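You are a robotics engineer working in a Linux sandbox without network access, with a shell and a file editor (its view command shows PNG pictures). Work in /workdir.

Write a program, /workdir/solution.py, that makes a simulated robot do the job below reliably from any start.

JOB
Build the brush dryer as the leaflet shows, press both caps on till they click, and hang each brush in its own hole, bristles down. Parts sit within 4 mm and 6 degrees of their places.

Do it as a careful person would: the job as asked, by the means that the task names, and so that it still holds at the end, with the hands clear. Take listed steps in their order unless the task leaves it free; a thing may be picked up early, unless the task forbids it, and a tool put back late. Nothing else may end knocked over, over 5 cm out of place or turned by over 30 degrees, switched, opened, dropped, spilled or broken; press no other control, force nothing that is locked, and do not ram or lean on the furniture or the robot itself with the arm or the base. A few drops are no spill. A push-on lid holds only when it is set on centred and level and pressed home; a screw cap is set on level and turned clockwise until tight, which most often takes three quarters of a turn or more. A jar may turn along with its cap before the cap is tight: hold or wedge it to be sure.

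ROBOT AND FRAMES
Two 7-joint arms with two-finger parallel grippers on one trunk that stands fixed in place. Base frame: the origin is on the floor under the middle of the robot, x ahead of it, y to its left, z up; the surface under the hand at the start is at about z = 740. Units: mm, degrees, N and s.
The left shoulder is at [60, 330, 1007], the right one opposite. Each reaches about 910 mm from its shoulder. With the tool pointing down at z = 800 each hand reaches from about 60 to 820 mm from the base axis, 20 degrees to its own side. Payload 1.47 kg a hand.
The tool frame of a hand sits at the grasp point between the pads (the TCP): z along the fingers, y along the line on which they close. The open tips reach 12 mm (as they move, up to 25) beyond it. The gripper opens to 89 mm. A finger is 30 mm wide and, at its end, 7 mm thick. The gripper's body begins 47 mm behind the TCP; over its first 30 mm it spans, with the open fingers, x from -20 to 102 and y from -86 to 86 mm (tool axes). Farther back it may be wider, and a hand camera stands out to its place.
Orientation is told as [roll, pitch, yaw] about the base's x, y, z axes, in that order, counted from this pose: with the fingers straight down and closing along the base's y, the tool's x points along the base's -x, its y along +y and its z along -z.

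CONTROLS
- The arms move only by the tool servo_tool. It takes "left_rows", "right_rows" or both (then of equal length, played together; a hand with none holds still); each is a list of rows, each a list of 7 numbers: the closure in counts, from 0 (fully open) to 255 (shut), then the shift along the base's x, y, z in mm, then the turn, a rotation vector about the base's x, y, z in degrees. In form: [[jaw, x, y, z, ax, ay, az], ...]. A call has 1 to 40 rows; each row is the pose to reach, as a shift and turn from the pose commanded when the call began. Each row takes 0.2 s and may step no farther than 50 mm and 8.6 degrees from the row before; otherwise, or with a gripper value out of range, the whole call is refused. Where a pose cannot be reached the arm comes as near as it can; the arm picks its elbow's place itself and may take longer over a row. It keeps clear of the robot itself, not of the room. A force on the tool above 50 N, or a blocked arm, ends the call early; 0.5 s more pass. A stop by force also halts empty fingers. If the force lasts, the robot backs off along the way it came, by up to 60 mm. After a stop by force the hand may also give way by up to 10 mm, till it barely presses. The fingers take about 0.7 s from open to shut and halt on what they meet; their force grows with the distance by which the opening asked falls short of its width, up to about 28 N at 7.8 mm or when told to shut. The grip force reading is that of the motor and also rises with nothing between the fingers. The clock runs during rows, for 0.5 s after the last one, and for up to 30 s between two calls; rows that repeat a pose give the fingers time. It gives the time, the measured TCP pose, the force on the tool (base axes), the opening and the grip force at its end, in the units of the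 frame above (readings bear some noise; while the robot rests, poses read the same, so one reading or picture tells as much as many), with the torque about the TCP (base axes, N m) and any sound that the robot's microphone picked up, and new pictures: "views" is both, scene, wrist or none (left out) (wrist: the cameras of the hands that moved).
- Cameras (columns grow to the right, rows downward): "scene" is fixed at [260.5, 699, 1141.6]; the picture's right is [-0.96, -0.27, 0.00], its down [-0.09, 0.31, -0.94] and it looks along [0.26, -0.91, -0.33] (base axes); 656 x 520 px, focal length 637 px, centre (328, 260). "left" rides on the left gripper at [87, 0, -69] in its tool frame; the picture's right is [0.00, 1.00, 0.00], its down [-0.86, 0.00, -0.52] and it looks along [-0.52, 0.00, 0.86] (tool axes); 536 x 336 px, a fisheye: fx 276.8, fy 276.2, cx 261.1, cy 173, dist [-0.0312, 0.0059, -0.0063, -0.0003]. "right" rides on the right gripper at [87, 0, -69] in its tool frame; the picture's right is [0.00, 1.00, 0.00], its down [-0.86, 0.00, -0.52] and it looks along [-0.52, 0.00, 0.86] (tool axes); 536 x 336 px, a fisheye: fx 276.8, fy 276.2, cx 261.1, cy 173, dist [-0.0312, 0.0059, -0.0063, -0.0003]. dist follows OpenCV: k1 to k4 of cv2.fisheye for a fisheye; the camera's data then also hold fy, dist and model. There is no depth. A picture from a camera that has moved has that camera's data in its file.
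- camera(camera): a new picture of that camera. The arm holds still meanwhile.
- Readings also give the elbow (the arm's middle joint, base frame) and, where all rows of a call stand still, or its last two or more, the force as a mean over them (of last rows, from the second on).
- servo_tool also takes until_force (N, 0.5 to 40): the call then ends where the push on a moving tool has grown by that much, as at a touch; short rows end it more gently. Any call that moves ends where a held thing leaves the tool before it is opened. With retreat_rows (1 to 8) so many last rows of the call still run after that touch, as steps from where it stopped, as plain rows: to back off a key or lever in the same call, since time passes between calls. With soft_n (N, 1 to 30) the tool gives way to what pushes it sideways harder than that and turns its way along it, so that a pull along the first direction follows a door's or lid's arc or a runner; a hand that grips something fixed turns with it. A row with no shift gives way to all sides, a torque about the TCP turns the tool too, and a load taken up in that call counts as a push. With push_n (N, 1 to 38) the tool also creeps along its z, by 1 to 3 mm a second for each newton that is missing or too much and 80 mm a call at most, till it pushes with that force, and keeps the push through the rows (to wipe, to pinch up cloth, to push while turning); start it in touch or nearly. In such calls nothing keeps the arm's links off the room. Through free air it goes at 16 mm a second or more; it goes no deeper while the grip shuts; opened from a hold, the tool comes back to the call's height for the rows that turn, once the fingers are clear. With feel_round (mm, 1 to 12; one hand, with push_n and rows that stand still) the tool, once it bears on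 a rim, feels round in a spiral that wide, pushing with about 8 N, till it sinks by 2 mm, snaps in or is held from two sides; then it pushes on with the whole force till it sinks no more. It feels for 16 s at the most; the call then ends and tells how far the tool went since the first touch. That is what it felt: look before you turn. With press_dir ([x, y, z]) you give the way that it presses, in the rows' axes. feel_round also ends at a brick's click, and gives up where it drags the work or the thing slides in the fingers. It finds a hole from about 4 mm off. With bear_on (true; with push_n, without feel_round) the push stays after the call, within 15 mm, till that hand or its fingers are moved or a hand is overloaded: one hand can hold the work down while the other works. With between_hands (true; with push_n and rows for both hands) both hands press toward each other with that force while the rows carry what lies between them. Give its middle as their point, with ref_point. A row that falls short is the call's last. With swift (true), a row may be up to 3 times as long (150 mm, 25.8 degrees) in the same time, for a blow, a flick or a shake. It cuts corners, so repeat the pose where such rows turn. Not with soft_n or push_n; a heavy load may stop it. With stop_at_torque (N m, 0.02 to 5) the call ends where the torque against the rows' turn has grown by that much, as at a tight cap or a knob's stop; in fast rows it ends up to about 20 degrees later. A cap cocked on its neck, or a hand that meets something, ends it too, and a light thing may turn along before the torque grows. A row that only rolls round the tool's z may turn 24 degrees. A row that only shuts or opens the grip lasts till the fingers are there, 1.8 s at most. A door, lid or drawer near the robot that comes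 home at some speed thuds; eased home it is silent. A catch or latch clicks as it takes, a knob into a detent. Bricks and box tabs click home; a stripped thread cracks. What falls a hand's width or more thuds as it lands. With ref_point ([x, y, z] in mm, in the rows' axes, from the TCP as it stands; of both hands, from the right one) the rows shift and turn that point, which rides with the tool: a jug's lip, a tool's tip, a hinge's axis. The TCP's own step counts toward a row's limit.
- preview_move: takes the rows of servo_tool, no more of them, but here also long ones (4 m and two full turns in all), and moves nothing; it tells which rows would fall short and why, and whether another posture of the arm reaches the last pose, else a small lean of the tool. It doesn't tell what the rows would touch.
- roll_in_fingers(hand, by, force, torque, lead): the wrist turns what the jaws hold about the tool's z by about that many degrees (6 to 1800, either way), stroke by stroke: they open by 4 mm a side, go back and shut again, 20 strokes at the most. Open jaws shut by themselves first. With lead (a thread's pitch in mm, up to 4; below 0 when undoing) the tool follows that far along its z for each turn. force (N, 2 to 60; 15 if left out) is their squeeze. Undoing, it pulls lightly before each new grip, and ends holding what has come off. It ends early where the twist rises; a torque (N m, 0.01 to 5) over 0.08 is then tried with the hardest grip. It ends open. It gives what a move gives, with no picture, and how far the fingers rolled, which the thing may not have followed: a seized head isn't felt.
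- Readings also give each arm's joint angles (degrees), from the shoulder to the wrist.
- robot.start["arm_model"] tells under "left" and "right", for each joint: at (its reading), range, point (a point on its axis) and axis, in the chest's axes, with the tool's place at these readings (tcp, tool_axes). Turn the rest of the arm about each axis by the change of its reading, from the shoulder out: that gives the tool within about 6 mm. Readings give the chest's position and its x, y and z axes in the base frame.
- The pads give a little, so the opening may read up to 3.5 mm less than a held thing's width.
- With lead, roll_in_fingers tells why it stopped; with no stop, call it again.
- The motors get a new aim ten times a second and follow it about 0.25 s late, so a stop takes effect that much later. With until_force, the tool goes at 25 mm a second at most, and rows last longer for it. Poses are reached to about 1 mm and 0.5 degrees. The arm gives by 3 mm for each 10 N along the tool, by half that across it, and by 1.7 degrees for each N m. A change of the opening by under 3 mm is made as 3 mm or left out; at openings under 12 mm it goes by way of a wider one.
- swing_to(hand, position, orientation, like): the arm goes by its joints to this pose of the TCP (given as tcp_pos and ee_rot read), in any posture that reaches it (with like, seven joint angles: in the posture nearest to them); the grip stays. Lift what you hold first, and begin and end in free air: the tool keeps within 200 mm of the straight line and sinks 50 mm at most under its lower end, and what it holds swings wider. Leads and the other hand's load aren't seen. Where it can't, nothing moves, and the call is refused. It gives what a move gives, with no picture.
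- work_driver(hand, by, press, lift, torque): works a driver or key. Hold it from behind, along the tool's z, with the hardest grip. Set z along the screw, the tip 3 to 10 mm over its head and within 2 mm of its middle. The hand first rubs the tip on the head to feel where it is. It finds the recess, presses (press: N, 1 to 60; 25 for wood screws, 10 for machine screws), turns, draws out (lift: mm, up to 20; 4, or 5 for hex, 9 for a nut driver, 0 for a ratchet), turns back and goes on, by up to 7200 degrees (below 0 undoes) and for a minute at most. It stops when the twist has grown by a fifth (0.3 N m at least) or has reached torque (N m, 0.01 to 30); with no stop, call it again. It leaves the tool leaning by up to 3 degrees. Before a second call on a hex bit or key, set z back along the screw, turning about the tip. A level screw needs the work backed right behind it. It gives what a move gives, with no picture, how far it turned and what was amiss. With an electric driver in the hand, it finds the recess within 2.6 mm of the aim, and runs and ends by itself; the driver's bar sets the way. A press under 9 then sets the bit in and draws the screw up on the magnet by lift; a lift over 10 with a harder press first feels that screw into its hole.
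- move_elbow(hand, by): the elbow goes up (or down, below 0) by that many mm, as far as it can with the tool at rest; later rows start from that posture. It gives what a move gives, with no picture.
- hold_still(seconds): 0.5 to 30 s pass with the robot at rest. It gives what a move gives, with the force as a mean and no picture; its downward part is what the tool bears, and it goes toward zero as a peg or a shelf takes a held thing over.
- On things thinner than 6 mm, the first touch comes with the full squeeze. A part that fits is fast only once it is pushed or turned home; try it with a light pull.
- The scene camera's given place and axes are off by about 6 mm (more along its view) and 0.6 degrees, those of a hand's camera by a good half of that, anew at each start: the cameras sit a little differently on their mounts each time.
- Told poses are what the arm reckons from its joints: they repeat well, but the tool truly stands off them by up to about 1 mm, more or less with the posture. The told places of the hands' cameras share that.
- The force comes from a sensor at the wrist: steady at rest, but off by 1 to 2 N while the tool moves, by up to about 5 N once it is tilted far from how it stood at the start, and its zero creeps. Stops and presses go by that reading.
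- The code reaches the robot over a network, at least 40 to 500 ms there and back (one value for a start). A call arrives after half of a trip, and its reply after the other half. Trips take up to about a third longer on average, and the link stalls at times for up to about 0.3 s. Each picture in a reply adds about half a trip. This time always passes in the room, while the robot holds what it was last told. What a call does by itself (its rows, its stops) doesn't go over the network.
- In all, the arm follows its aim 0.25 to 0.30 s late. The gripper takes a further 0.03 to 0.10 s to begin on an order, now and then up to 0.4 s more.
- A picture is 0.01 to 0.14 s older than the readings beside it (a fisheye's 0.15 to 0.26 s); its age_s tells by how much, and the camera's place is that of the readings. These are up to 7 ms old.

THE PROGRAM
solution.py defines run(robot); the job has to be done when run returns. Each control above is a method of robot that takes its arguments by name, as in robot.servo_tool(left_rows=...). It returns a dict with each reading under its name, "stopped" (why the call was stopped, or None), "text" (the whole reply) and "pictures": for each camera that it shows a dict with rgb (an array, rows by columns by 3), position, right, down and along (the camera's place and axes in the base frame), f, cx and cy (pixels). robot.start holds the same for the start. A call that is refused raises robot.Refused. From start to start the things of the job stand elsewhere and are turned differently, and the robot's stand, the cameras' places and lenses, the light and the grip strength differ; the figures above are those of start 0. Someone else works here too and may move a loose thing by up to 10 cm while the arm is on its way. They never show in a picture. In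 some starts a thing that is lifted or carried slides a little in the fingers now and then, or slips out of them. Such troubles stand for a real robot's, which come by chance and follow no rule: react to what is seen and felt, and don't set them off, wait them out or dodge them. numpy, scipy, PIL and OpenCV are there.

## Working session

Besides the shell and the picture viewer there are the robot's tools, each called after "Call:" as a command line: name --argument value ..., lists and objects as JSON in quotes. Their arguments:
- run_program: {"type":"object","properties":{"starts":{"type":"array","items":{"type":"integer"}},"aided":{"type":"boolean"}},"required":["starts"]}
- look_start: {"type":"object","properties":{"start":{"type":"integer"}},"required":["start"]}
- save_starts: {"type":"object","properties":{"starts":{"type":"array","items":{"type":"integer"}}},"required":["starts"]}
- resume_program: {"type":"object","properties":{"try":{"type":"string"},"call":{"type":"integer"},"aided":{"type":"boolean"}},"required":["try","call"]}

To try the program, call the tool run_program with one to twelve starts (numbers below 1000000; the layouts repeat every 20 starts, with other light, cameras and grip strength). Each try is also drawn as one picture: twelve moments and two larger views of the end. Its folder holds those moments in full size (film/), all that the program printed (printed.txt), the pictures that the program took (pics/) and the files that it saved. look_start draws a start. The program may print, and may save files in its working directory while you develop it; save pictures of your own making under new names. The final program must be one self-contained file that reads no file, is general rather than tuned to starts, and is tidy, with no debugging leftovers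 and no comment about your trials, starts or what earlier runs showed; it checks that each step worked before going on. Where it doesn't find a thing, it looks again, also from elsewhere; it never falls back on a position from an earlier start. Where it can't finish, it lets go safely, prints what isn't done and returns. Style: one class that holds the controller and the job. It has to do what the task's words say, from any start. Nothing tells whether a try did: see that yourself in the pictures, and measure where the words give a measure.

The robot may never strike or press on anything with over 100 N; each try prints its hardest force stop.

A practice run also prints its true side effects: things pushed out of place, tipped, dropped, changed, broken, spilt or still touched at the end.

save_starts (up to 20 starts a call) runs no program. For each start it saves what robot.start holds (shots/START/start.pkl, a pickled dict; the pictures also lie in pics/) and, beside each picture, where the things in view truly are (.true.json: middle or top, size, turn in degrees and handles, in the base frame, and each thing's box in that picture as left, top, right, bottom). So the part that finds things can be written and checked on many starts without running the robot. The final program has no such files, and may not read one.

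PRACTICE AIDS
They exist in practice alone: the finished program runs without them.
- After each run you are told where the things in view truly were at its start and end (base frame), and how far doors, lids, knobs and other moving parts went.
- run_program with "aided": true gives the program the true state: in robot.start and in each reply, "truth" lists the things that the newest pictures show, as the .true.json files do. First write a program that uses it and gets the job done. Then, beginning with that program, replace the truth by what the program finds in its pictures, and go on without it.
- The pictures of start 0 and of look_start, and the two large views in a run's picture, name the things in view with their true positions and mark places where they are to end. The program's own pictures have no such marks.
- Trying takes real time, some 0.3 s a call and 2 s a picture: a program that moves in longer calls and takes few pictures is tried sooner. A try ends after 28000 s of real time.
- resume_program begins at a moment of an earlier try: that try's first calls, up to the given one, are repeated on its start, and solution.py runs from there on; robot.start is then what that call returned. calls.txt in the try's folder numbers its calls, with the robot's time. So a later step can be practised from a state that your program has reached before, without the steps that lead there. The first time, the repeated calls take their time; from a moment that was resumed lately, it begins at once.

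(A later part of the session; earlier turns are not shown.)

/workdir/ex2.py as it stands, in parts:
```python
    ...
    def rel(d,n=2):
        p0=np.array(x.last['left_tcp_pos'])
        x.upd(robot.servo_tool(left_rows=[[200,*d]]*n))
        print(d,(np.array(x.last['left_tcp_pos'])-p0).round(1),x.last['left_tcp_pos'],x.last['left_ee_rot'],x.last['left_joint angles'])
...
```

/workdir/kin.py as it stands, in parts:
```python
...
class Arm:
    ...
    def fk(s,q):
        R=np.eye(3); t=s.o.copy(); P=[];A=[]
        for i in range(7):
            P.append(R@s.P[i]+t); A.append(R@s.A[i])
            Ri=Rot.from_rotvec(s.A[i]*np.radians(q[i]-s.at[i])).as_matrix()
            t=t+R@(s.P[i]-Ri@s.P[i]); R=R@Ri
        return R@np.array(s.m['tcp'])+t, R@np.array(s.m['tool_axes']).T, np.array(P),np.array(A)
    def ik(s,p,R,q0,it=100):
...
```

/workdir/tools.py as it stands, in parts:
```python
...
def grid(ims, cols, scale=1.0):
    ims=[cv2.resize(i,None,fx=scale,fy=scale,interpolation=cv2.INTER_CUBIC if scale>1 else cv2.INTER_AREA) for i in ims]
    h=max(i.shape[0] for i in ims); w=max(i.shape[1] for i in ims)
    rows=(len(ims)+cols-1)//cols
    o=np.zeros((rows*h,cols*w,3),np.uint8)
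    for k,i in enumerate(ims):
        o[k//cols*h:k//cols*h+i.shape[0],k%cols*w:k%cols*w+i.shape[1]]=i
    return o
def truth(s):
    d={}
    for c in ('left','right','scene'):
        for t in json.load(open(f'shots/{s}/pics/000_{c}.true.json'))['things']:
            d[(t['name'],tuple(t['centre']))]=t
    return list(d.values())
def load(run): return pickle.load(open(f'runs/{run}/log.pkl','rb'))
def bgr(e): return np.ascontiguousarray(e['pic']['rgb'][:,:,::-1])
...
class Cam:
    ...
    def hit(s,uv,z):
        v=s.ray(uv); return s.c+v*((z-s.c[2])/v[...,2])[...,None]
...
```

View /workdir/v/a.png

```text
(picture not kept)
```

View /workdir/runs/005_start0/film.png

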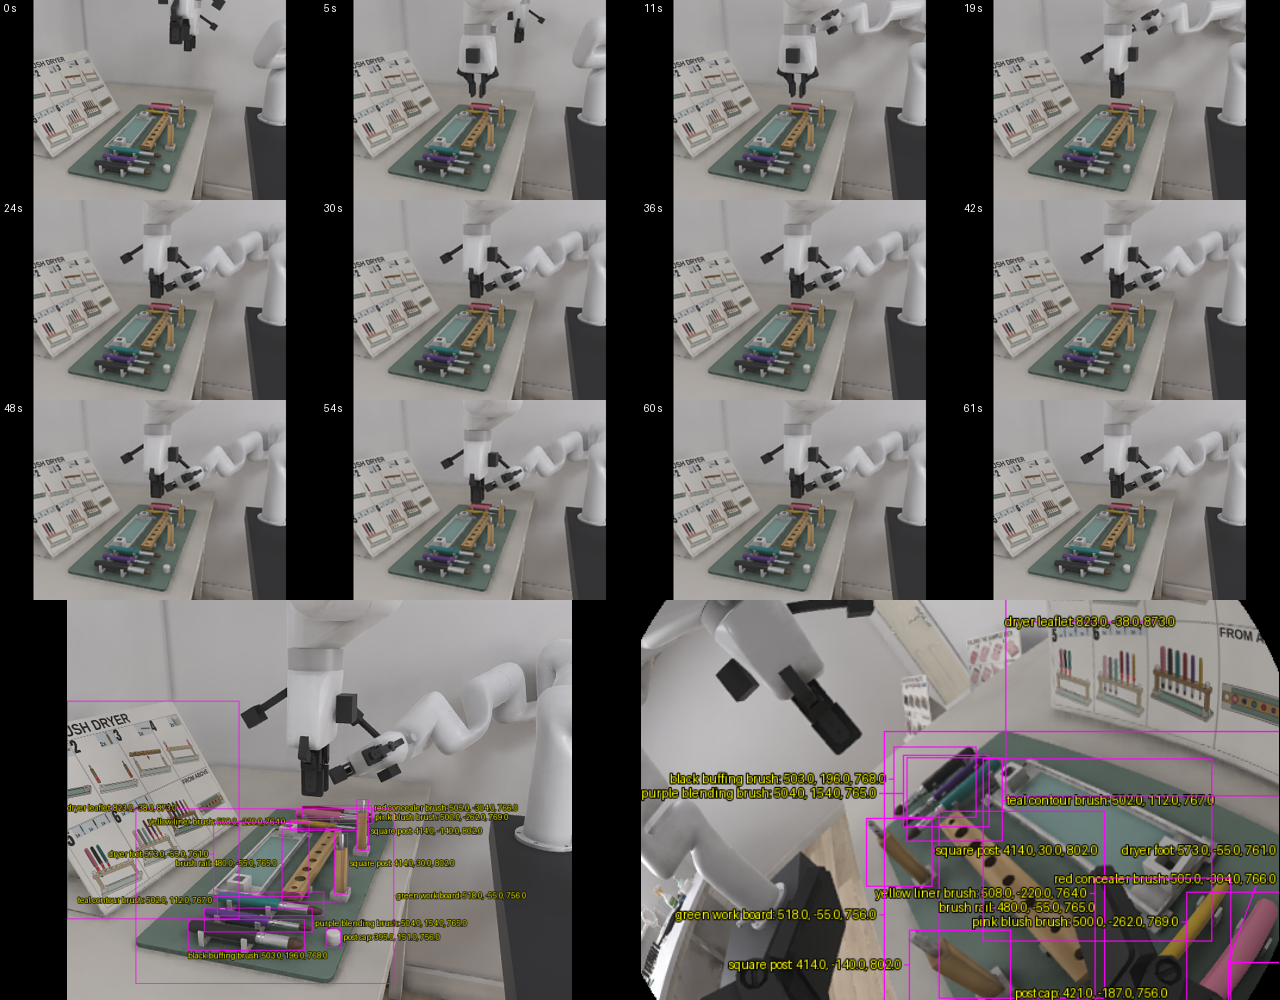

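```bash
cd /workdir; head -14 runs/005_start0/calls.txt; ls runs/005_start0/film
```

```text
1 1.4 s servo_tool
2 3.8 s swing_to
3 5.2 s servo_tool
4 9.7 s swing_to
5 11.5 s servo_tool
6 11.6 s camera
7 13.6 s servo_tool
8 13.6 s camera
9 15.4 s servo_tool
10 15.5 s camera
11 19.1 s servo_tool
12 19.1 s camera
13 21.3 s servo_tool
14 22.3 s servo_tool
00_0s.png
01_5s.png
02_11s.png
03_19s.png
04_24s.png
05_30s.png
06_36s.png
07_42s.png
08_48s.png
09_54s.png
10_60s.png
11_61s.png
```

```bash
cd /workdir; python3 -c "
from kin import *
a=Arm('right')
for q in ([58.5, -62.8, -67.5, 135.0, 30.1, 46.5, -55.4],[59.7, -62.3, -69.7, 139.4, 36.1, 45.2, -65.8],[77.2, -77.5, -99.2, 157.4, 37.0, 16.8, -100.1],[-128.5, -75.7, 91.7, 77.7, 60.6, 119.0, 149.5]):
    p,R,P,A=a.fk(q); print(p.round(),P[[3,5,6]].round().tolist())
"
python3 -c "
from tools import *
L=load('005_start0')
cv2.imwrite('v/a.png',grid([cv2.imread('runs/005_start0/film/02_11s.png'),cv2.imread('runs/005_start0/film/03_19s.png'),bgr(L[0]),bgr(L[3])],2,1.4))
cv2.imwrite('v/b.png',grid([cv2.imread(f'shots/{s}/pics/000_right.png') for s in (0,5,7,13,2,9)],3,1.1))
"
```

```text
[ 493. -339. 1146.] [[-30.0, -570.0, 1159.0], [318.0, -527.0, 1174.0], [428.0, -473.0, 1163.0]]
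[ 486. -309. 1120.] [[-24.0, -571.0, 1159.0], [321.0, -505.0, 1148.0], [427.0, -447.0, 1130.0]]
[ 450. -200.  900.] [[47.0, -622.0, 1062.0], [303.0, -401.0, 968.0], [391.0, -337.0, 910.0]]
[ 547. -262.  860.] [[278.0, -140.0, 1078.0], [618.0, -223.0, 1105.0], [624.0, -262.0, 988.0]]
```

View /workdir/v/a.png

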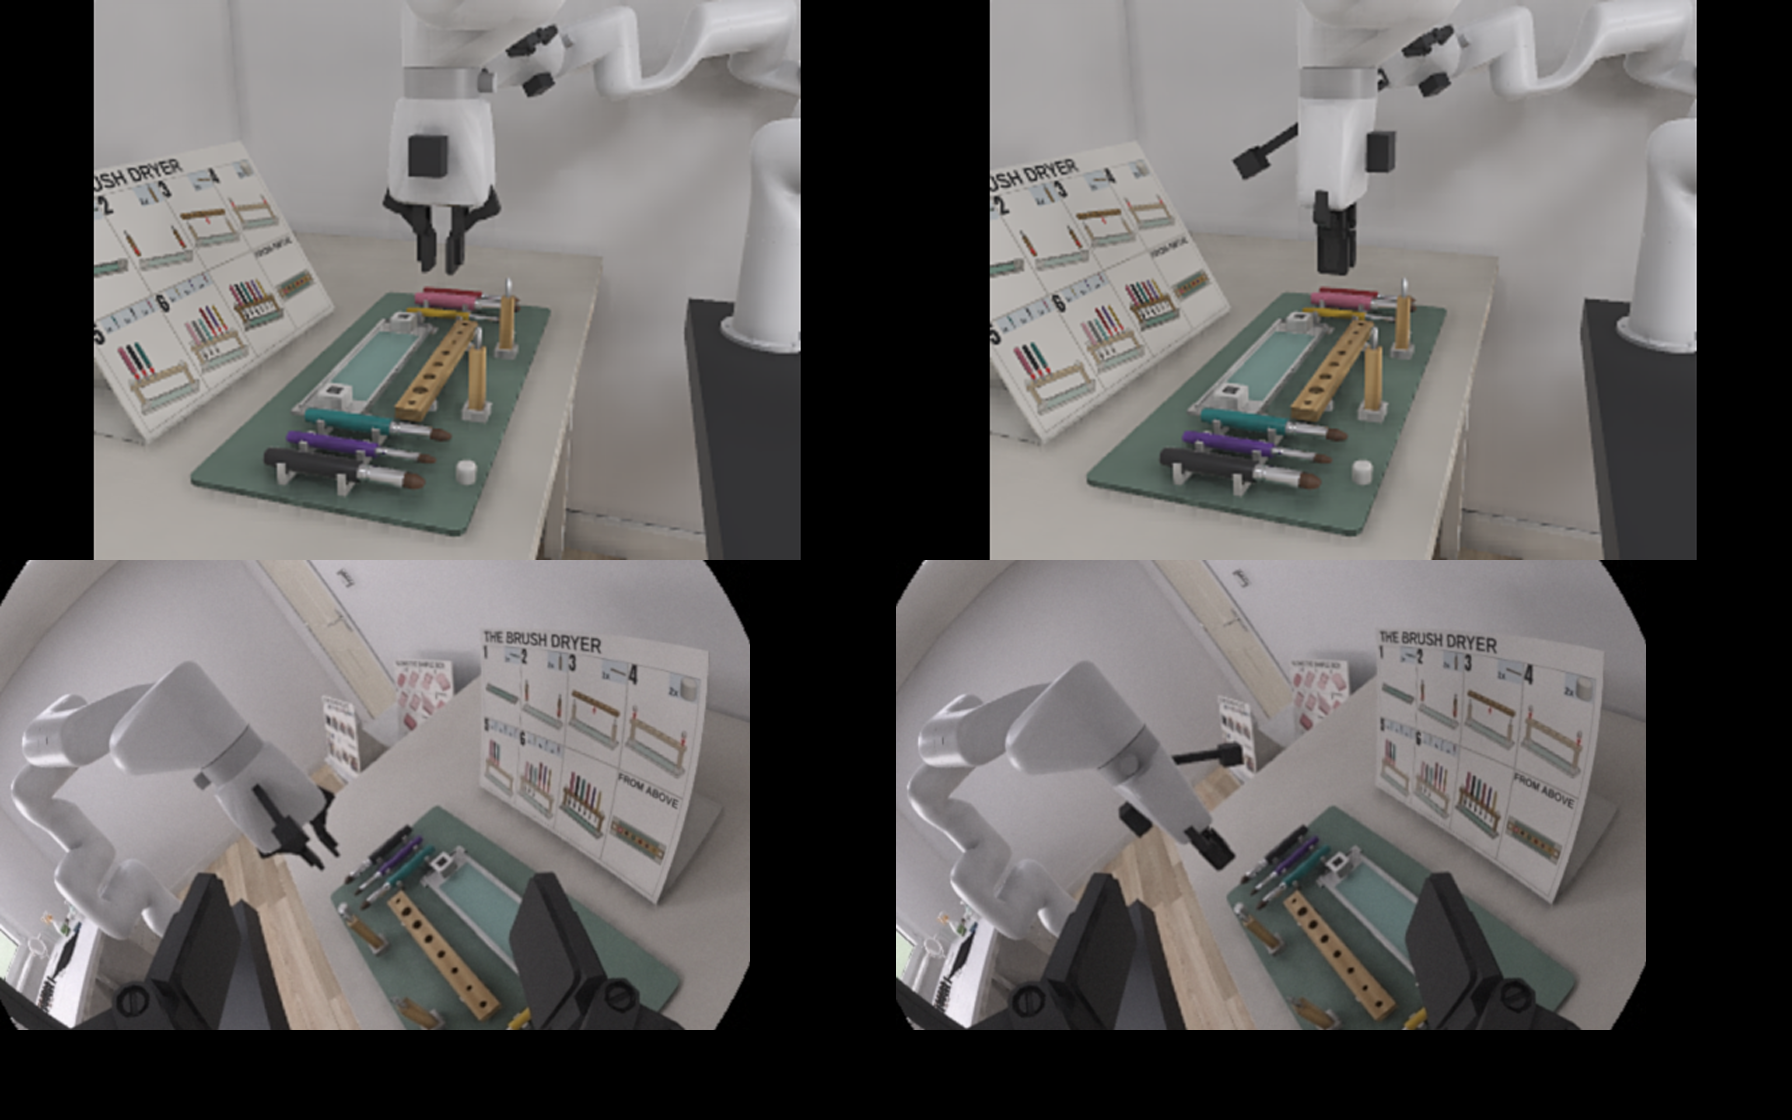

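View /workdir/v/b.png

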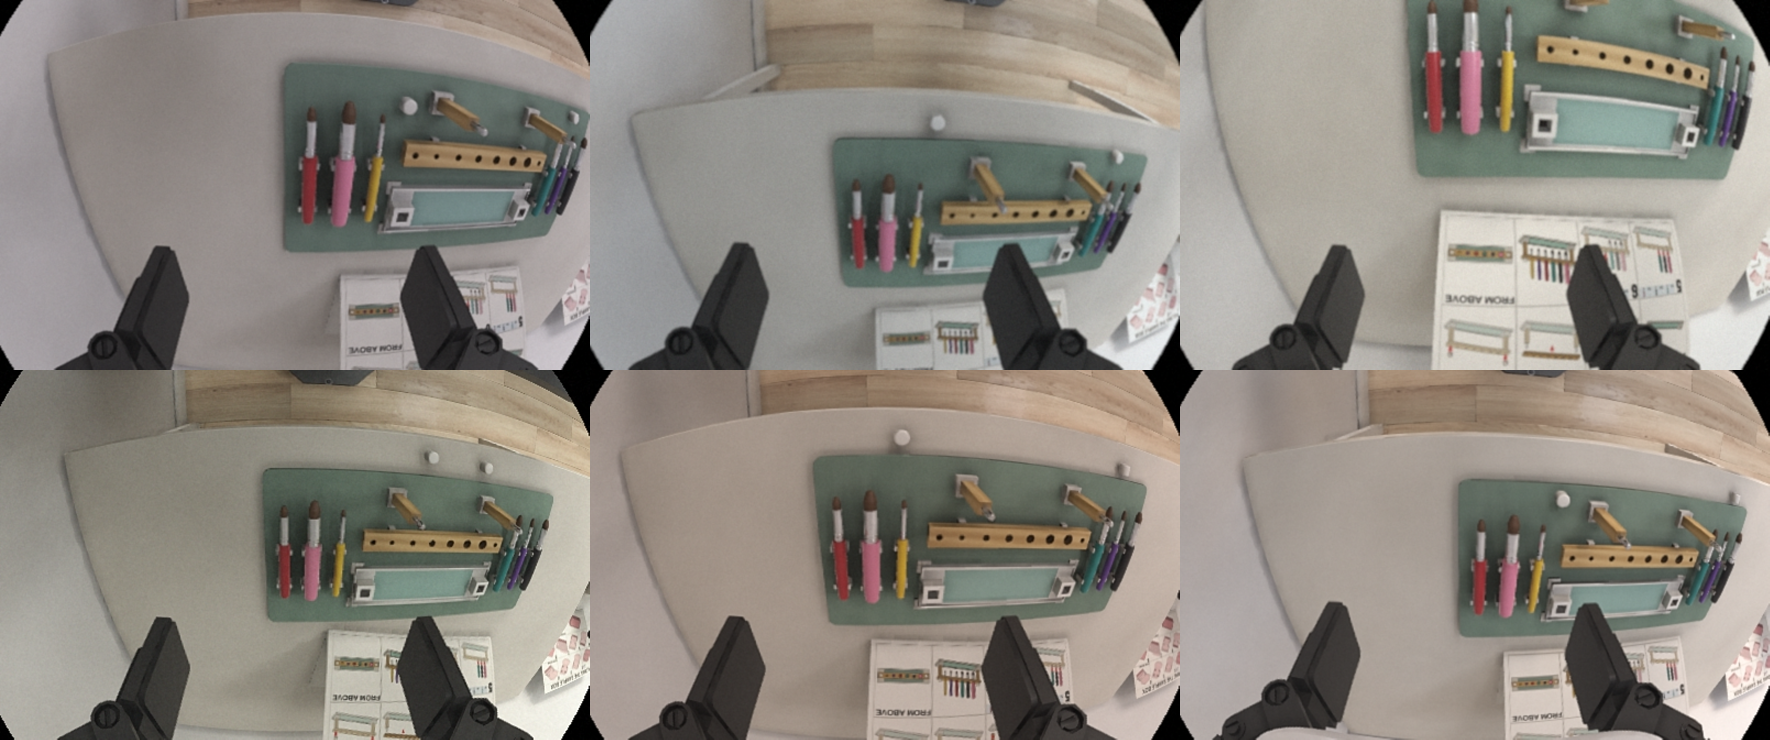

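```bash
cd /workdir
python3 -c "
from tools import *
for s,uv in ((0,[(50,55),(75,130)]),(5,[((635-590)/1.1,118/1.1)]),(13,[(67/1.1,(453-370)/1.1)]),(2,[((623-590)/1.1,(450-370)/1.1)])):
    st=pickle.load(open(f'shots/{s}/start.pkl','rb')); b=[t for t in truth(s) if 'board' in t['name']][0]['centre']
    print(s,(Cam(st['pictures']['right']).hit(uv,740)-b).round())
"
cat > k2.py <<'E'
from kin import *
R0=np.diag([-1.,1,-1])
def rot(axis,deg): return Rot.from_euler(axis,deg,degrees=True).as_matrix()
def aim(az,t): return rot('z',180+az)@rot('y',t)@R0
A={h:Arm(h) for h in('left','right')}
def solve(h,p,R):
    a=A[h]; sg=1 if h=='right' else -1
    az=np.degrees(np.arctan2(p[1]+sg*330,p[0]-60))
    q=np.array([sg*az,10,0,110,0,50,0.])
    R1=aim(az,0); w=Rot.from_matrix(R@R1.T).as_rotvec()
    for f in np.linspace(0,1,8):
        q,e=a.ik(np.array(p,float),Rot.from_rotvec(w*f).as_matrix()@R1,q)
    P=a.fk(q)[2]
    return q.round(),round(e,1),P[3].round(),P[5].round()
if __name__=='__main__':
  for bx,by in ((418,95),(518,95),(618,-105),(468,-55),(568,45)):
    print(bx,by)
    for h,y,hy,az in (('right',-207,87.5,30),('left',251,52.5,12),('left',167,17.5,8),('left',209,-52.5,-15),('right',-165,-87.5,15)):
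        print('  pick',h,*solve(h,[bx+20,by+y,785],aim(0,-15)))
        print('   put',h,*solve(h,[bx+55,by+hy,900],aim(az,75)))
E
python3 k2.py
```

```text
0 [[-184. -605.  -16.]
 [ -50. -579.  -16.]]
5 [[-199. -616.  -16.]]
13 [[-198. -612.  -16.]]
2 [[-201. -624.  -16.]]
418 95
  pick right [ 29.  20.  -2. 122.  10.  52.  20.] 0.0 [ 190. -259. 1265.] [ 433. -138. 1042.]
   put right [117.  74. -71. 125.   6. -34.  68.] 0.0 [ -24.  -52. 1074.] [296.  -1. 937.]
  pick left [ -2.  12.   0. 134.  -1.  49.  -2.] 0.0 [ 172.  334. 1283.] [ 429.  344. 1043.]
   put left [   8.   -1.   38.  154. -113.   62.  155.] 0.0 [  93.  293. 1300.] [ 250.  134. 1030.]
  pick left [ 10.  13.  -1. 133.   3.  49.   7.] 0.0 [ 174.  311. 1281.] [ 429.  271. 1043.]
   put left [  21.    2.   27.  151. -114.   62.  154.] 0.0 [ 103.  287. 1298.] [ 250.  115. 1030.]
  pick left [  4.  12.  -0. 134.   1.  49.   3.] 0.0 [ 172.  323. 1282.] [ 429.  307. 1043.]
   put left [  38.    2.    8.  150. -142.   51.  162.] 0.0 [ 105.  287. 1298.] [ 267.  122. 1034.]
  pick right [ 34.  23.  -3. 118.  11.  53.  24.] 0.0 [ 196. -241. 1257.] [ 435. -100. 1041.]
   put right [  58.    8.   -7.  143. -134.   51.  159.] 0.0 [ 113. -257. 1291.] [ 268.  -76. 1032.]
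518 95
  pick right [24. 34. -2. 99.  8. 61. 18.] 0.0 [ 250. -247. 1220.] [ 532. -135. 1042.]
   put right [ 39. 115. -24.   0. -28. 149.   8.] 927.8 [ 263. -191.  840.] [506.  50. 759.]
  pick left [ -2.  27.   0. 110.  -1.  57.  -1.] 0.0 [ 240.  336. 1244.] [ 529.  344. 1043.]
   put left [  46.   11.  -12.  138. -122.   54.  155.] 0.0 [ 143.  260. 1284.] [ 351.  133. 1030.]
  pick left [  8.  28.  -1. 109.   3.  58.   6.] 0.0 [ 242.  305. 1241.] [ 529.  270. 1043.]
   put left [  55.   13.  -19.  135. -123.   51.  155.] 0.0 [ 141.  244. 1280.] [ 350.  113. 1031.]
  pick left [  3.  27.  -0. 110.   1.  57.   2.] 0.0 [ 241.  321. 1243.] [ 529.  307. 1043.]
   put left [ 98.  69. -71. 140.   4. -51.  66.] 0.0 [  68.   46. 1095.] [353. 173. 934.]
  pick right [28. 37. -3. 94.  9. 63. 21.] 0.0 [ 254. -229. 1209.] [ 533.  -97. 1042.]
   put right [103.  73. -73. 135.   3. -42.  71.] 0.0 [  43.  -41. 1077.] [ 355. -125.  940.]
618 -105
  pick right [ 2. 45. -0. 80.  1. 70.  1.] 0.0 [ 304. -323. 1177.] [ 628. -314. 1043.]
   put right [ 15.  44.  13. 117.  -4. -54.  -7.] 0.0 [ 289. -256. 1183.] [ 445. -138.  891.]
  pick left [17. 51. -2. 70.  6. 74. 14.] 0.0 [ 309.  255. 1151.] [ 631.  164. 1042.]
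   put left [ 20. 115. -46.   0. -44. 139.  37.] 783.7 [307. 279. 850.] [601. 111. 754.]
  pick left [24. 59. -2. 55.  8. 80. 20.] 0.0 [ 315.  220. 1113.] [ 633.   88. 1042.]
   put left [ 23. 115. -44.   0. -43. 138.  36.] 792.4 [304. 267. 849.] [590.  86. 755.]
  pick left [21. 54. -2. 64.  7. 76. 17.] 0.0 [ 312.  237. 1135.] [ 632.  126. 1042.]
   put left [ 29. 115. -35.   0. -32. 142.  21.] 901.1 [290. 234. 844.] [562.  30. 757.]
  pick right [ 6. 46. -1. 79.  2. 70.  4.] 0.0 [ 305. -306. 1175.] [ 629. -276. 1043.]
   put right [  0.  38.  13. 130.  -3. -62.  -7.] 0.0 [ 281. -318. 1206.] [ 421. -250.  891.]
468 -55
  pick right [  9.  20.  -1. 122.   3.  53.   6.] 0.0 [ 209. -308. 1264.] [ 479. -270. 1043.]
   put right [ 86.  47. -48. 139.   8. -62.  33.] 0.0 [ 114.  -95. 1182.] [ 323. -131.  902.]
  pick left [ 17.  22.  -1. 118.   6.  54.  12.] 0.0 [ 213.  285. 1258.] [ 480.  212. 1043.]
   put left [ 76.  22. -23. 124. -97.  58. 146.] 0.0 [ 118.  184. 1259.] [ 297.   -7. 1025.]
  pick left [ 27.  27.  -2. 111.   9.  56.  19.] 0.0 [ 220.  252. 1245.] [ 482.  136. 1042.]
   put left [ 86.  27. -34. 121. -95.  51. 146.] 0.0 [ 100.  160. 1248.] [ 297.  -26. 1025.]
  pick left [ 22.  24.  -2. 115.   7.  55.  15.] 0.0 [ 216.  269. 1253.] [ 481.  174. 1042.]
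   put left [118.  84. -83. 128. -16. -24. 100.] 0.0 [ -30.   48. 1032.] [316.  26. 977.]
  pick right [ 14.  21.  -1. 120.   5.  54.  10.] 0.0 [ 211. -293. 1261.] [ 480. -233. 1043.]
   put right [   6.   -1.   20.  152. -166.   47.  172.] 6.5 [ 104. -307. 1300.] [ 314. -208. 1037.]
568 45
  pick right [17. 40. -2. 90.  6. 65. 13.] 0.0 [ 277. -263. 1199.] [ 580. -179. 1042.]
   put right [ 36. 115. -17.   0. -21. 151.   4.] 947.7 [ 267. -198.  838.] [529.  21. 760.]
  pick left [ 4. 36. -0. 96.  1. 63.  3.] 0.0 [ 273.  317. 1215.] [ 579.  300. 1043.]
   put left [  85.   35.  -56.  121. -111.   32.  160.] 0.0 [ 119.  142. 1230.] [ 403.   77. 1033.]
  pick left [12. 38. -1. 93.  4. 64.  9.] 0.0 [ 275.  284. 1207.] [ 579.  224. 1043.]
   put left [103.  87. -90. 124. -48. -19. 133.] 0.0 [  46.   33. 1023.] [ 393.   86. 1014.]
  pick left [ 8. 36. -1. 95.  3. 63.  6.] 0.0 [ 274.  301. 1212.] [ 579.  262. 1043.]
   put left [ 89.  63. -61. 125.  12. -43.  50.] 0.0 [ 113.   59. 1117.] [396. 114. 917.]
  pick right [21. 42. -2. 85.  7. 67. 16.] 0.0 [ 280. -246. 1189.] [ 581. -141. 1042.]
   put right [ 80.  55. -54. 130.  11. -52.  40.] 0.0 [ 148.  -85. 1151.] [ 391. -155.  908.]
```

```bash
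cd /workdir; cat > k2.py <<'E'
from kin import *
R0=np.diag([-1.,1,-1])
def rot(axis,deg): return Rot.from_euler(axis,deg,degrees=True).as_matrix()
def aim(az,t): return rot('z',180+az)@rot('y',t)@R0
A={h:Arm(h) for h in('left','right')}
def ik(a,p,R,q0,it=120):
    q=np.array(q0,float); lo,hi=a.rng[:,0]+2,a.rng[:,1]-2
    for k in range(it):
        pp,RR,P,Ax=a.fk(q)
        e=np.r_[p-pp,300*Rot.from_matrix(R@RR.T).as_rotvec()]
        J=np.vstack([np.cross(Ax,pp-P).T,300*Ax.T])
        Ji=J.T@np.linalg.inv(J@J.T+200*np.eye(6))
        g=np.zeros(7); g[2]=-.25*q[2]; g[0]=.25*(q0[0]-q[0]); g+=np.maximum(lo+25-q,0)-np.maximum(q-hi+25,0)
        dq=np.degrees(Ji@e)+(np.eye(7)-Ji@J)@g*.5*(k<it-10)
        q=np.clip(q+dq*min(1,12/np.abs(dq).max()),lo,hi)
    return q,np.linalg.norm(e)
def solve(h,p,R):
    a=A[h]; sg=1 if h=='right' else -1
    w=np.array(p)-247*R[:,2]
    az=np.degrees(np.arctan2(w[1]+sg*330,w[0]-60))
    out=[]
    for q5,q7 in ((0,0),(120,-130),(-120,130)):
        q,e=ik(a,np.array(p,float),R,[sg*az,15,0,125,q5,55,q7])
        P=a.fk(q)[2]
        if e<1: out.append((abs(q[2])+3*max(0,abs(q[4])-150)+3*max(0,abs(q[6])-150),q.round().astype(int).tolist(),P[3].round().tolist(),P[5].round().tolist()))
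    return min(out)[1:] if out else None
if __name__=='__main__':
  for bx,by in ((418,95),(518,95),(618,-105),(468,-55),(568,45)):
    print(bx,by)
    for n,h,y,hy,az in (('pink','right',-207,87.5,0),('pink','right',-207,87.5,50),('black','left',251,52.5,10),('red','right',-249,-17.5,40),('red','right',-249,-17.5,0),('purple','left',209,-52.5,0),('yel','right',-165,-87.5,45),('yel','right',-165,-87.5,0)):
        R=aim(az,85)
        print('   put',n,az,solve(h,np.array([bx+55,by+hy,900])-17*R[:,2],R))
E
python3 k2.py
```

```text
418 95
   put pink 0 ([72, 38, -1, 104, -101, 74, 143], [128.0, -120.0, 1207.0], [216.0, 137.0, 983.0])
   put pink 50 ([52, 47, 0, 123, 2, -74, 0], [213.0, -133.0, 1170.0], [300.0, -24.0, 847.0])
   put black 10 ([54, 4, -1, 157, -115, 77, 163], [105.0, 270.0, 1295.0], [217.0, 125.0, 996.0])
   put red 40 ([51, 42, -3, 138, 9, -85, 2], [209.0, -148.0, 1190.0], [268.0, -98.0, 847.0])
   put red 0 ([68, 25, 0, 126, -108, 75, 152], [125.0, -173.0, 1252.0], [216.0, 42.0, 990.0])
   put purple 0 ([59, 11, 0, 147, -117, 74, 161], [115.0, 238.0, 1284.0], [217.0, 68.0, 995.0])
   put yel 45 ([29, 40, 5, 147, -12, -91, -5], [259.0, -216.0, 1196.0], [278.0, -178.0, 848.0])
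   put yel 0 ([63, 17, 0, 139, -113, 75, 158], [121.0, -211.0, 1273.0], [216.0, -22.0, 993.0])
518 95
   put pink 0 ([67, 80, 0, 43, 81, -68, -56], [177.0, -56.0, 1005.0], [307.0, 245.0, 880.0])
   put pink 50 ([42, 53, 0, 106, -9, -65, 4], [258.0, -153.0, 1141.0], [403.0, -27.0, 847.0])
   put black 10 ([37, 14, 2, 143, -128, 70, 161], [156.0, 256.0, 1279.0], [316.0, 127.0, 995.0])
   put red 40 ([37, 46, 0, 123, -3, -75, 0], [258.0, -180.0, 1171.0], [367.0, -96.0, 847.0])
   put red 0 ([56, 31, -1, 115, -117, 67, 151], [170.0, -168.0, 1231.0], [316.0, 40.0, 989.0])
   put purple 0 ([43, 19, 2, 135, -130, 68, 160], [164.0, 229.0, 1267.0], [316.0, 69.0, 994.0])
   put yel 45 ([35, 18, -8, 136, 160, 61, -169], [179.0, -255.0, 1269.0], [381.0, -163.0, 997.0])
   put yel 0 ([49, 24, 1, 127, -124, 68, 156], [168.0, -204.0, 1254.0], [316.0, -23.0, 992.0])
618 -105
   put pink 0 ([36, 31, 3, 115, -134, 60, 155], [218.0, -213.0, 1231.0], [416.0, -49.0, 992.0])
   put pink 50 ([22, 30, -5, 116, 141, 59, -157], [240.0, -263.0, 1234.0], [486.0, -195.0, 993.0])
   put black 10 ([53, 73, 0, 59, 75, -67, -46], [237.0, 93.0, 1042.0], [419.0, -153.0, 871.0])
   put red 40 ([14, 24, -6, 126, 144, 61, -161], [224.0, -294.0, 1253.0], [460.0, -268.0, 994.0])
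   put red 0 ([21, 24, 7, 127, -148, 60, 162], [212.0, -265.0, 1254.0], [417.0, -146.0, 995.0])
   put purple 0 ([52, 50, -2, 82, -114, 58, 138], [220.0, 127.0, 1154.0], [415.0, -107.0, 980.0])
   put yel 45 ([-2, 25, -1, 125, 126, 66, -156], [232.0, -336.0, 1250.0], [469.0, -352.0, 992.0])
   put yel 0 ([11, 20, 8, 132, -158, 60, 167], [206.0, -295.0, 1264.0], [417.0, -209.0, 997.0])
468 -55
   put pink 0 ([58, 22, 0, 130, -117, 71, 155], [145.0, -194.0, 1258.0], [266.0, 0.0, 992.0])
   put pink 50 ([38, 15, -7, 141, 159, 63, -170], [162.0, -258.0, 1277.0], [348.0, -155.0, 997.0])
   put black 10 ([60, 24, 0, 127, -106, 76, 152], [144.0, 187.0, 1254.0], [264.0, -12.0, 990.0])
   put red 40 ([24, 7, -3, 153, 159, 66, -173], [140.0, -297.0, 1292.0], [320.0, -230.0, 998.0])
   put red 0 ([47, 12, 1, 146, -128, 71, 162], [134.0, -247.0, 1283.0], [267.0, -95.0, 995.0])
   put purple 0 ([64, 31, -1, 116, -110, 71, 149], [148.0, 155.0, 1231.0], [266.0, -68.0, 988.0])
   put yel 45 ([4, 6, 0, 155, 136, 70, -166], [141.0, -324.0, 1293.0], [329.0, -311.0, 997.0])
   put yel 0 ([39, 5, 0, 155, -138, 70, 167], [122.0, -279.0, 1294.0], [267.0, -160.0, 997.0])
568 45
   put pink 0 ([60, 71, 0, 63, 72, -66, -43], [207.0, -75.0, 1052.0], [355.0, 184.0, 868.0])
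   put pink 50 ([33, 54, -1, 104, -20, -64, 8], [286.0, -186.0, 1136.0], [458.0, -80.0, 848.0])
   put black 10 ([38, 23, 2, 129, -125, 68, 157], [187.0, 230.0, 1257.0], [365.0, 83.0, 993.0])
   put red 40 ([26, 48, 1, 120, -14, -73, 2], [286.0, -219.0, 1165.0], [419.0, -148.0, 847.0])
   put red 0 ([46, 30, 1, 117, -126, 64, 153], [193.0, -192.0, 1234.0], [366.0, -7.0, 991.0])
   put purple 0 ([43, 28, 2, 120, -128, 64, 155], [193.0, 202.0, 1240.0], [366.0, 25.0, 992.0])
   put yel 45 ([25, 22, -7, 130, 149, 61, -164], [204.0, -270.0, 1260.0], [427.0, -209.0, 996.0])
   put yel 0 ([37, 24, 3, 127, -134, 64, 158], [190.0, -227.0, 1254.0], [366.0, -70.0, 993.0])
```

```bash
cd /workdir; cat > xbase.py <<'E'
import numpy as np, pickle, time, cv2, warnings
from scipy.spatial.transform import Rotation as Rot
warnings.simplefilter('ignore')
R0=np.diag([-1.,1,-1])
def rot(axis,deg): return Rot.from_euler(axis,deg,degrees=True).as_matrix()
def aim(az,t=0,spin=0): return rot('z',180+az)@rot('y',t)@R0@rot('z',spin)
def V(*a): return np.array(a,float)
class Arm:
    def __init__(s,st,h):
        m=st['arm_model'][h]; s.m=m; s.at=np.array(m['at']); s.P=np.array(m['point']); s.A=np.array(m['axis']); s.A/=np.linalg.norm(s.A,axis=1)[:,None]
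        s.rng=np.array(m['range']); s.o=np.array(st['chest position']); s.sg=1 if h=='right' else -1
    def fk(s,q):
        R=np.eye(3); t=s.o.copy(); P=[];A=[]
        Rs=Rot.from_rotvec(s.A*np.radians(q-s.at)[:,None]).as_matrix()
        for i in range(7):
            P.append(R@s.P[i]+t); A.append(R@s.A[i])
            t=t+R@(s.P[i]-Rs[i]@s.P[i]); R=R@Rs[i]
        return R@np.array(s.m['tcp'])+t, R@np.array(s.m['tool_axes']).T, np.array(P),np.array(A)
    def ik(s,p,R,q5,q7,it=80):
        w=np.array(p)-247*R[:,2]
        q0=V(s.sg*np.degrees(np.arctan2(w[1]+s.sg*330,w[0]-60)),15,0,125,q5,55,q7)
        q=q0.copy(); lo,hi=s.rng[:,0]+2,s.rng[:,1]-2
        for k in range(it):
            pp,RR,P,Ax=s.fk(q)
            e=np.r_[p-pp,300*Rot.from_matrix(R@RR.T).as_rotvec()]
            J=np.vstack([np.cross(Ax,pp-P).T,300*Ax.T])
            Ji=J.T@np.linalg.inv(J@J.T+200*np.eye(6))
            g=np.zeros(7); g[2]=-.25*q[2]; g[0]=.25*(q0[0]-q[0]); g+=np.maximum(lo+25-q,0)-np.maximum(q-hi+25,0)
            dq=np.degrees(Ji@e)+(np.eye(7)-Ji@J)@g*.5*(k<it-10)
            q=np.clip(q+dq*min(1,12/np.abs(dq).max()),lo,hi)
        return q,np.linalg.norm(e)
class X:
    def __init__(s,robot):
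        s.r=robot; s.last=robot.start; s.jaw={'left':0,'right':0}; s.log=[]
        s.goal={h:s.pose(h) for h in s.jaw}; s.arm={h:Arm(robot.start,h) for h in s.jaw}
    def pose(s,h):
        return np.array(s.last[h+'_tcp_pos'],float), Rot.from_euler('xyz',s.last[h+'_ee_rot'],degrees=True).as_matrix()@R0
    def upd(s,r):
        s.last={**s.last,**r}
        ex=[l for l in r['text'].split('\n') if not l.startswith(('time','left_','right_','chest','left joints','right joints'))]
        if ex: print('     >>',' | '.join(ex)[:330])
        return r
    def move(s,h,p=None,R=None,gap=None,step=40,ang=8,hold=0,**kw):
        p0,Rc=s.goal[h]
        p=p0 if p is None else np.array(p,float); R=Rc if R is None else R
        d=p-p0; w=Rot.from_matrix(R@Rc.T).as_rotvec(degrees=True)
        if gap is not None: s.jaw[h]=int(np.clip(255*(1-gap/88.8),0,255))
        n=int(max(1,np.ceil(np.linalg.norm(d)/step),np.ceil(np.linalg.norm(w)/ang)))
        rows=[[s.jaw[h],*(d*k/n),*(w*k/n)] for k in range(1,n+1)]
        rows+= [rows[-1]]*hold
        r=s.upd(s.r.servo_tool(**{h+'_rows':[[float(x) for x in r] for r in rows]},**kw))
        m,Rm=s.pose(h)
        if r['stopped'] and 'as much as was asked' in r['stopped']:
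            f=np.clip((m-p0)@d/(d@d),0,1); s.goal[h]=(p0+f*d,R)
        elif r['stopped'] or 'push_n' in kw or 'soft_n' in kw or np.linalg.norm(m-p)>3: s.goal[h]=(m,Rm)
        else: s.goal[h]=(p,R)
        return r
    def rel(s,h,d,**kw): return s.move(h,s.goal[h][0]+d,**kw)
    def swing(s,h,p,R,q5=0,q7=0):
        p=np.array(p,float)
        q,err=s.arm[h].ik(p,R,q5,q7)
        e=Rot.from_matrix(R@R0.T).as_euler('xyz',degrees=True)
        r=s.upd(s.r.swing_to(hand=h,position=[float(x) for x in p],orientation=[float(x) for x in e],like=[float(x) for x in q]))
        m,Rm=s.pose(h)
        s.goal[h]=(p,R) if np.linalg.norm(m-p)<3 else (m,Rm)
        print('  swing',h,q.round(),round(err,1),'->',s.last[h+'_joint angles'],(m-p).round(1))
        return r
    def show(s,h,tag=''):
        l=s.last; m,Rm=s.pose(h)
        print(tag,'t',l['time'],l[h+'_tcp_pos'],'err',(m-s.goal[h][0]).round(1),Rot.from_matrix(Rm@s.goal[h][1].T).as_rotvec(degrees=True).round(1),'F',l[h+'_contact_force'],'T',l[h+'_wrist_torque'],'gap',l[h+'_finger_gap'],l[h+'_gripper_force'])
    def pic(s,h,tag='',what=None):
        r=s.r.camera(camera=h)
        pic=r['pictures'][h]
        s.log.append(dict(tag=tag,cam=h,pic=pic,read={k:v for k,v in s.last.items() if k not in('pictures','arm_model')},truth=r.get('truth')))
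        if what: print('   truth',[(t['name'],t['centre'],t['yaw'],t['tilt']) for t in r.get('truth',[]) if what in t['name']])
        return r
    def save(s):
        pickle.dump(s.log,open('log.pkl','wb'))
E
cat > ex3.py <<'E'
def run(robot):
    x=X(robot)
    try: job(x,robot)
    finally: x.save()
def job(x,robot):
    T=robot.start['truth']
    bx,by,_=[t for t in T if 'board' in t['name']][0]['centre']
    caps=[V(*t['centre']) for t in T if 'cap' in t['name']]
    D=aim(0); up=V(0,0,1)
    park={'left':V(330,330,1020),'right':V(330,-300,1020)}
    for h in park: x.swing(h,park[h],D)
    fx=bx+55
    for h,sg in (('left',1),('right',-1)):
        p=V(bx-104,by+85*sg,822)
        x.move(h,p+up*80,D,gap=40); x.move(h,p,step=20); x.show(h,'at post')
        x.move(h,gap=0,hold=3); x.show(h,'grip')
        x.rel(h,up*45,step=15); x.pic(h,'post held','post')
        s=V(fx,by+118*sg,822+26+4)
        x.move(h,s+up*15); x.move(h,s,step=5); x.show(h,'above'); x.pic(h,'above socket','post')
        x.rel(h,-up*30,step=2,until_force=6); x.show(h,'ins')
        if x.pose(h)[0][2]>840:
            x.move(h,hold=2,push_n=12,feel_round=4); x.show(h,'felt')
        x.rel(h,-up*30,step=2,until_force=15); x.show(h,'ins2')
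        x.move(h,gap=36,hold=2); x.rel(h,up*80); x.pic(h,'post set','post')
        x.move(h,park[h])
    h='left'; R=aim(-90)
    p=V(bx-38,by,778)
    x.move(h,p+up*100,R,gap=46); x.move(h,p,step=20); x.show(h,'at rail')
    x.move(h,gap=0,hold=3); x.show(h,'grip')
    x.rel(h,up*125,step=25); x.pic(h,'rail held','rail')
    x.move(h,V(fx,by,903)); x.move(h,V(fx,by,890),step=5); x.show(h,'above'); x.pic('scene','rail above','rail')
    x.rel(h,-up*45,step=2,until_force=8); x.show(h,'ins')
    x.move(h,gap=46,hold=2); x.rel(h,up*80); x.pic('scene','rail set','rail')
    x.move(h,park[h],D)
    caps.sort(key=lambda c:-c[1])
    for (h,sg),c in zip((('left',1),('right',-1)),caps):
        p=c+up*(25-8.5+4)
        x.move(h,p+up*120,D,gap=40); x.move(h,p,step=20); x.show(h,'at cap')
        x.move(h,gap=0,hold=3); x.show(h,'grip')
        x.rel(h,up*140,step=25); x.pic(h,'cap held','cap')
        x.move(h,V(fx,by+118*sg,915)); x.move(h,V(fx,by+118*sg,898),step=5); x.show(h,'above'); x.pic(h,'cap above','cap')
        x.rel(h,-up*30,step=2,until_force=5); x.show(h,'ins')
        x.rel(h,-up*25,step=1,until_force=36); x.show(h,'ins2')
        x.move(h,gap=36,hold=2); x.rel(h,up*60); x.pic(h,'cap set','cap')
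        x.move(h,park[h])
    for n,h,y,z,hy,az in (('pink','right',-207,769,87.5,5),('black','left',251,768,52.5,10),('teal','left',167,767,17.5,10),('red','right',-249,766,-17.5,0),('purple','left',209,765,-52.5,5),('yellow','right',-165,764,-87.5,0)):
        roll={'teal':-15,'yellow':15}.get(n,0)
        R=rot('x',roll)@D; g=V(bx+11,by+y,z); p=g-16*R[:,2]
        x.swing(h,V(p[0],p[1]-roll*3,1020),R)
        x.move(h,p-R[:,2]*100,R,gap=34); x.move(h,p,step=20); x.show(h,'at '+n)
        x.move(h,gap=0,hold=3); x.show(h,'grip'); x.pic(h,n+' gripped')
        x.rel(h,up*20,step=10); x.move(h,V(p[0]-40,p[1]-roll*3,1000))
        R=aim(az,90)
        hole=V(fx,by+hy,846)
        x.swing(h,hole+V(-70,0,170),R,-120,130); x.pic(h,n+' held',n)
        x.move(h,hole+up*135-16*R[:,2]); x.move(h,hole+up*118-16*R[:,2],step=5); x.show(h,'above'); x.pic('scene',n+' above',n)
        x.rel(h,-up*82,step=3,until_force=5); x.show(h,'ins')
        w=x.last[h+'_finger_gap']
        x.move(h,gap=w+7,hold=2); x.show(h,'open'); x.rel(h,-R[:,2]*40,step=10); x.pic('scene',n+' set',n)
        x.rel(h,V(-20,0,130))
        x.swing(h,park[h],D)
E
cat xbase.py ex3.py > solution.py
```

```text
(no output)
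```

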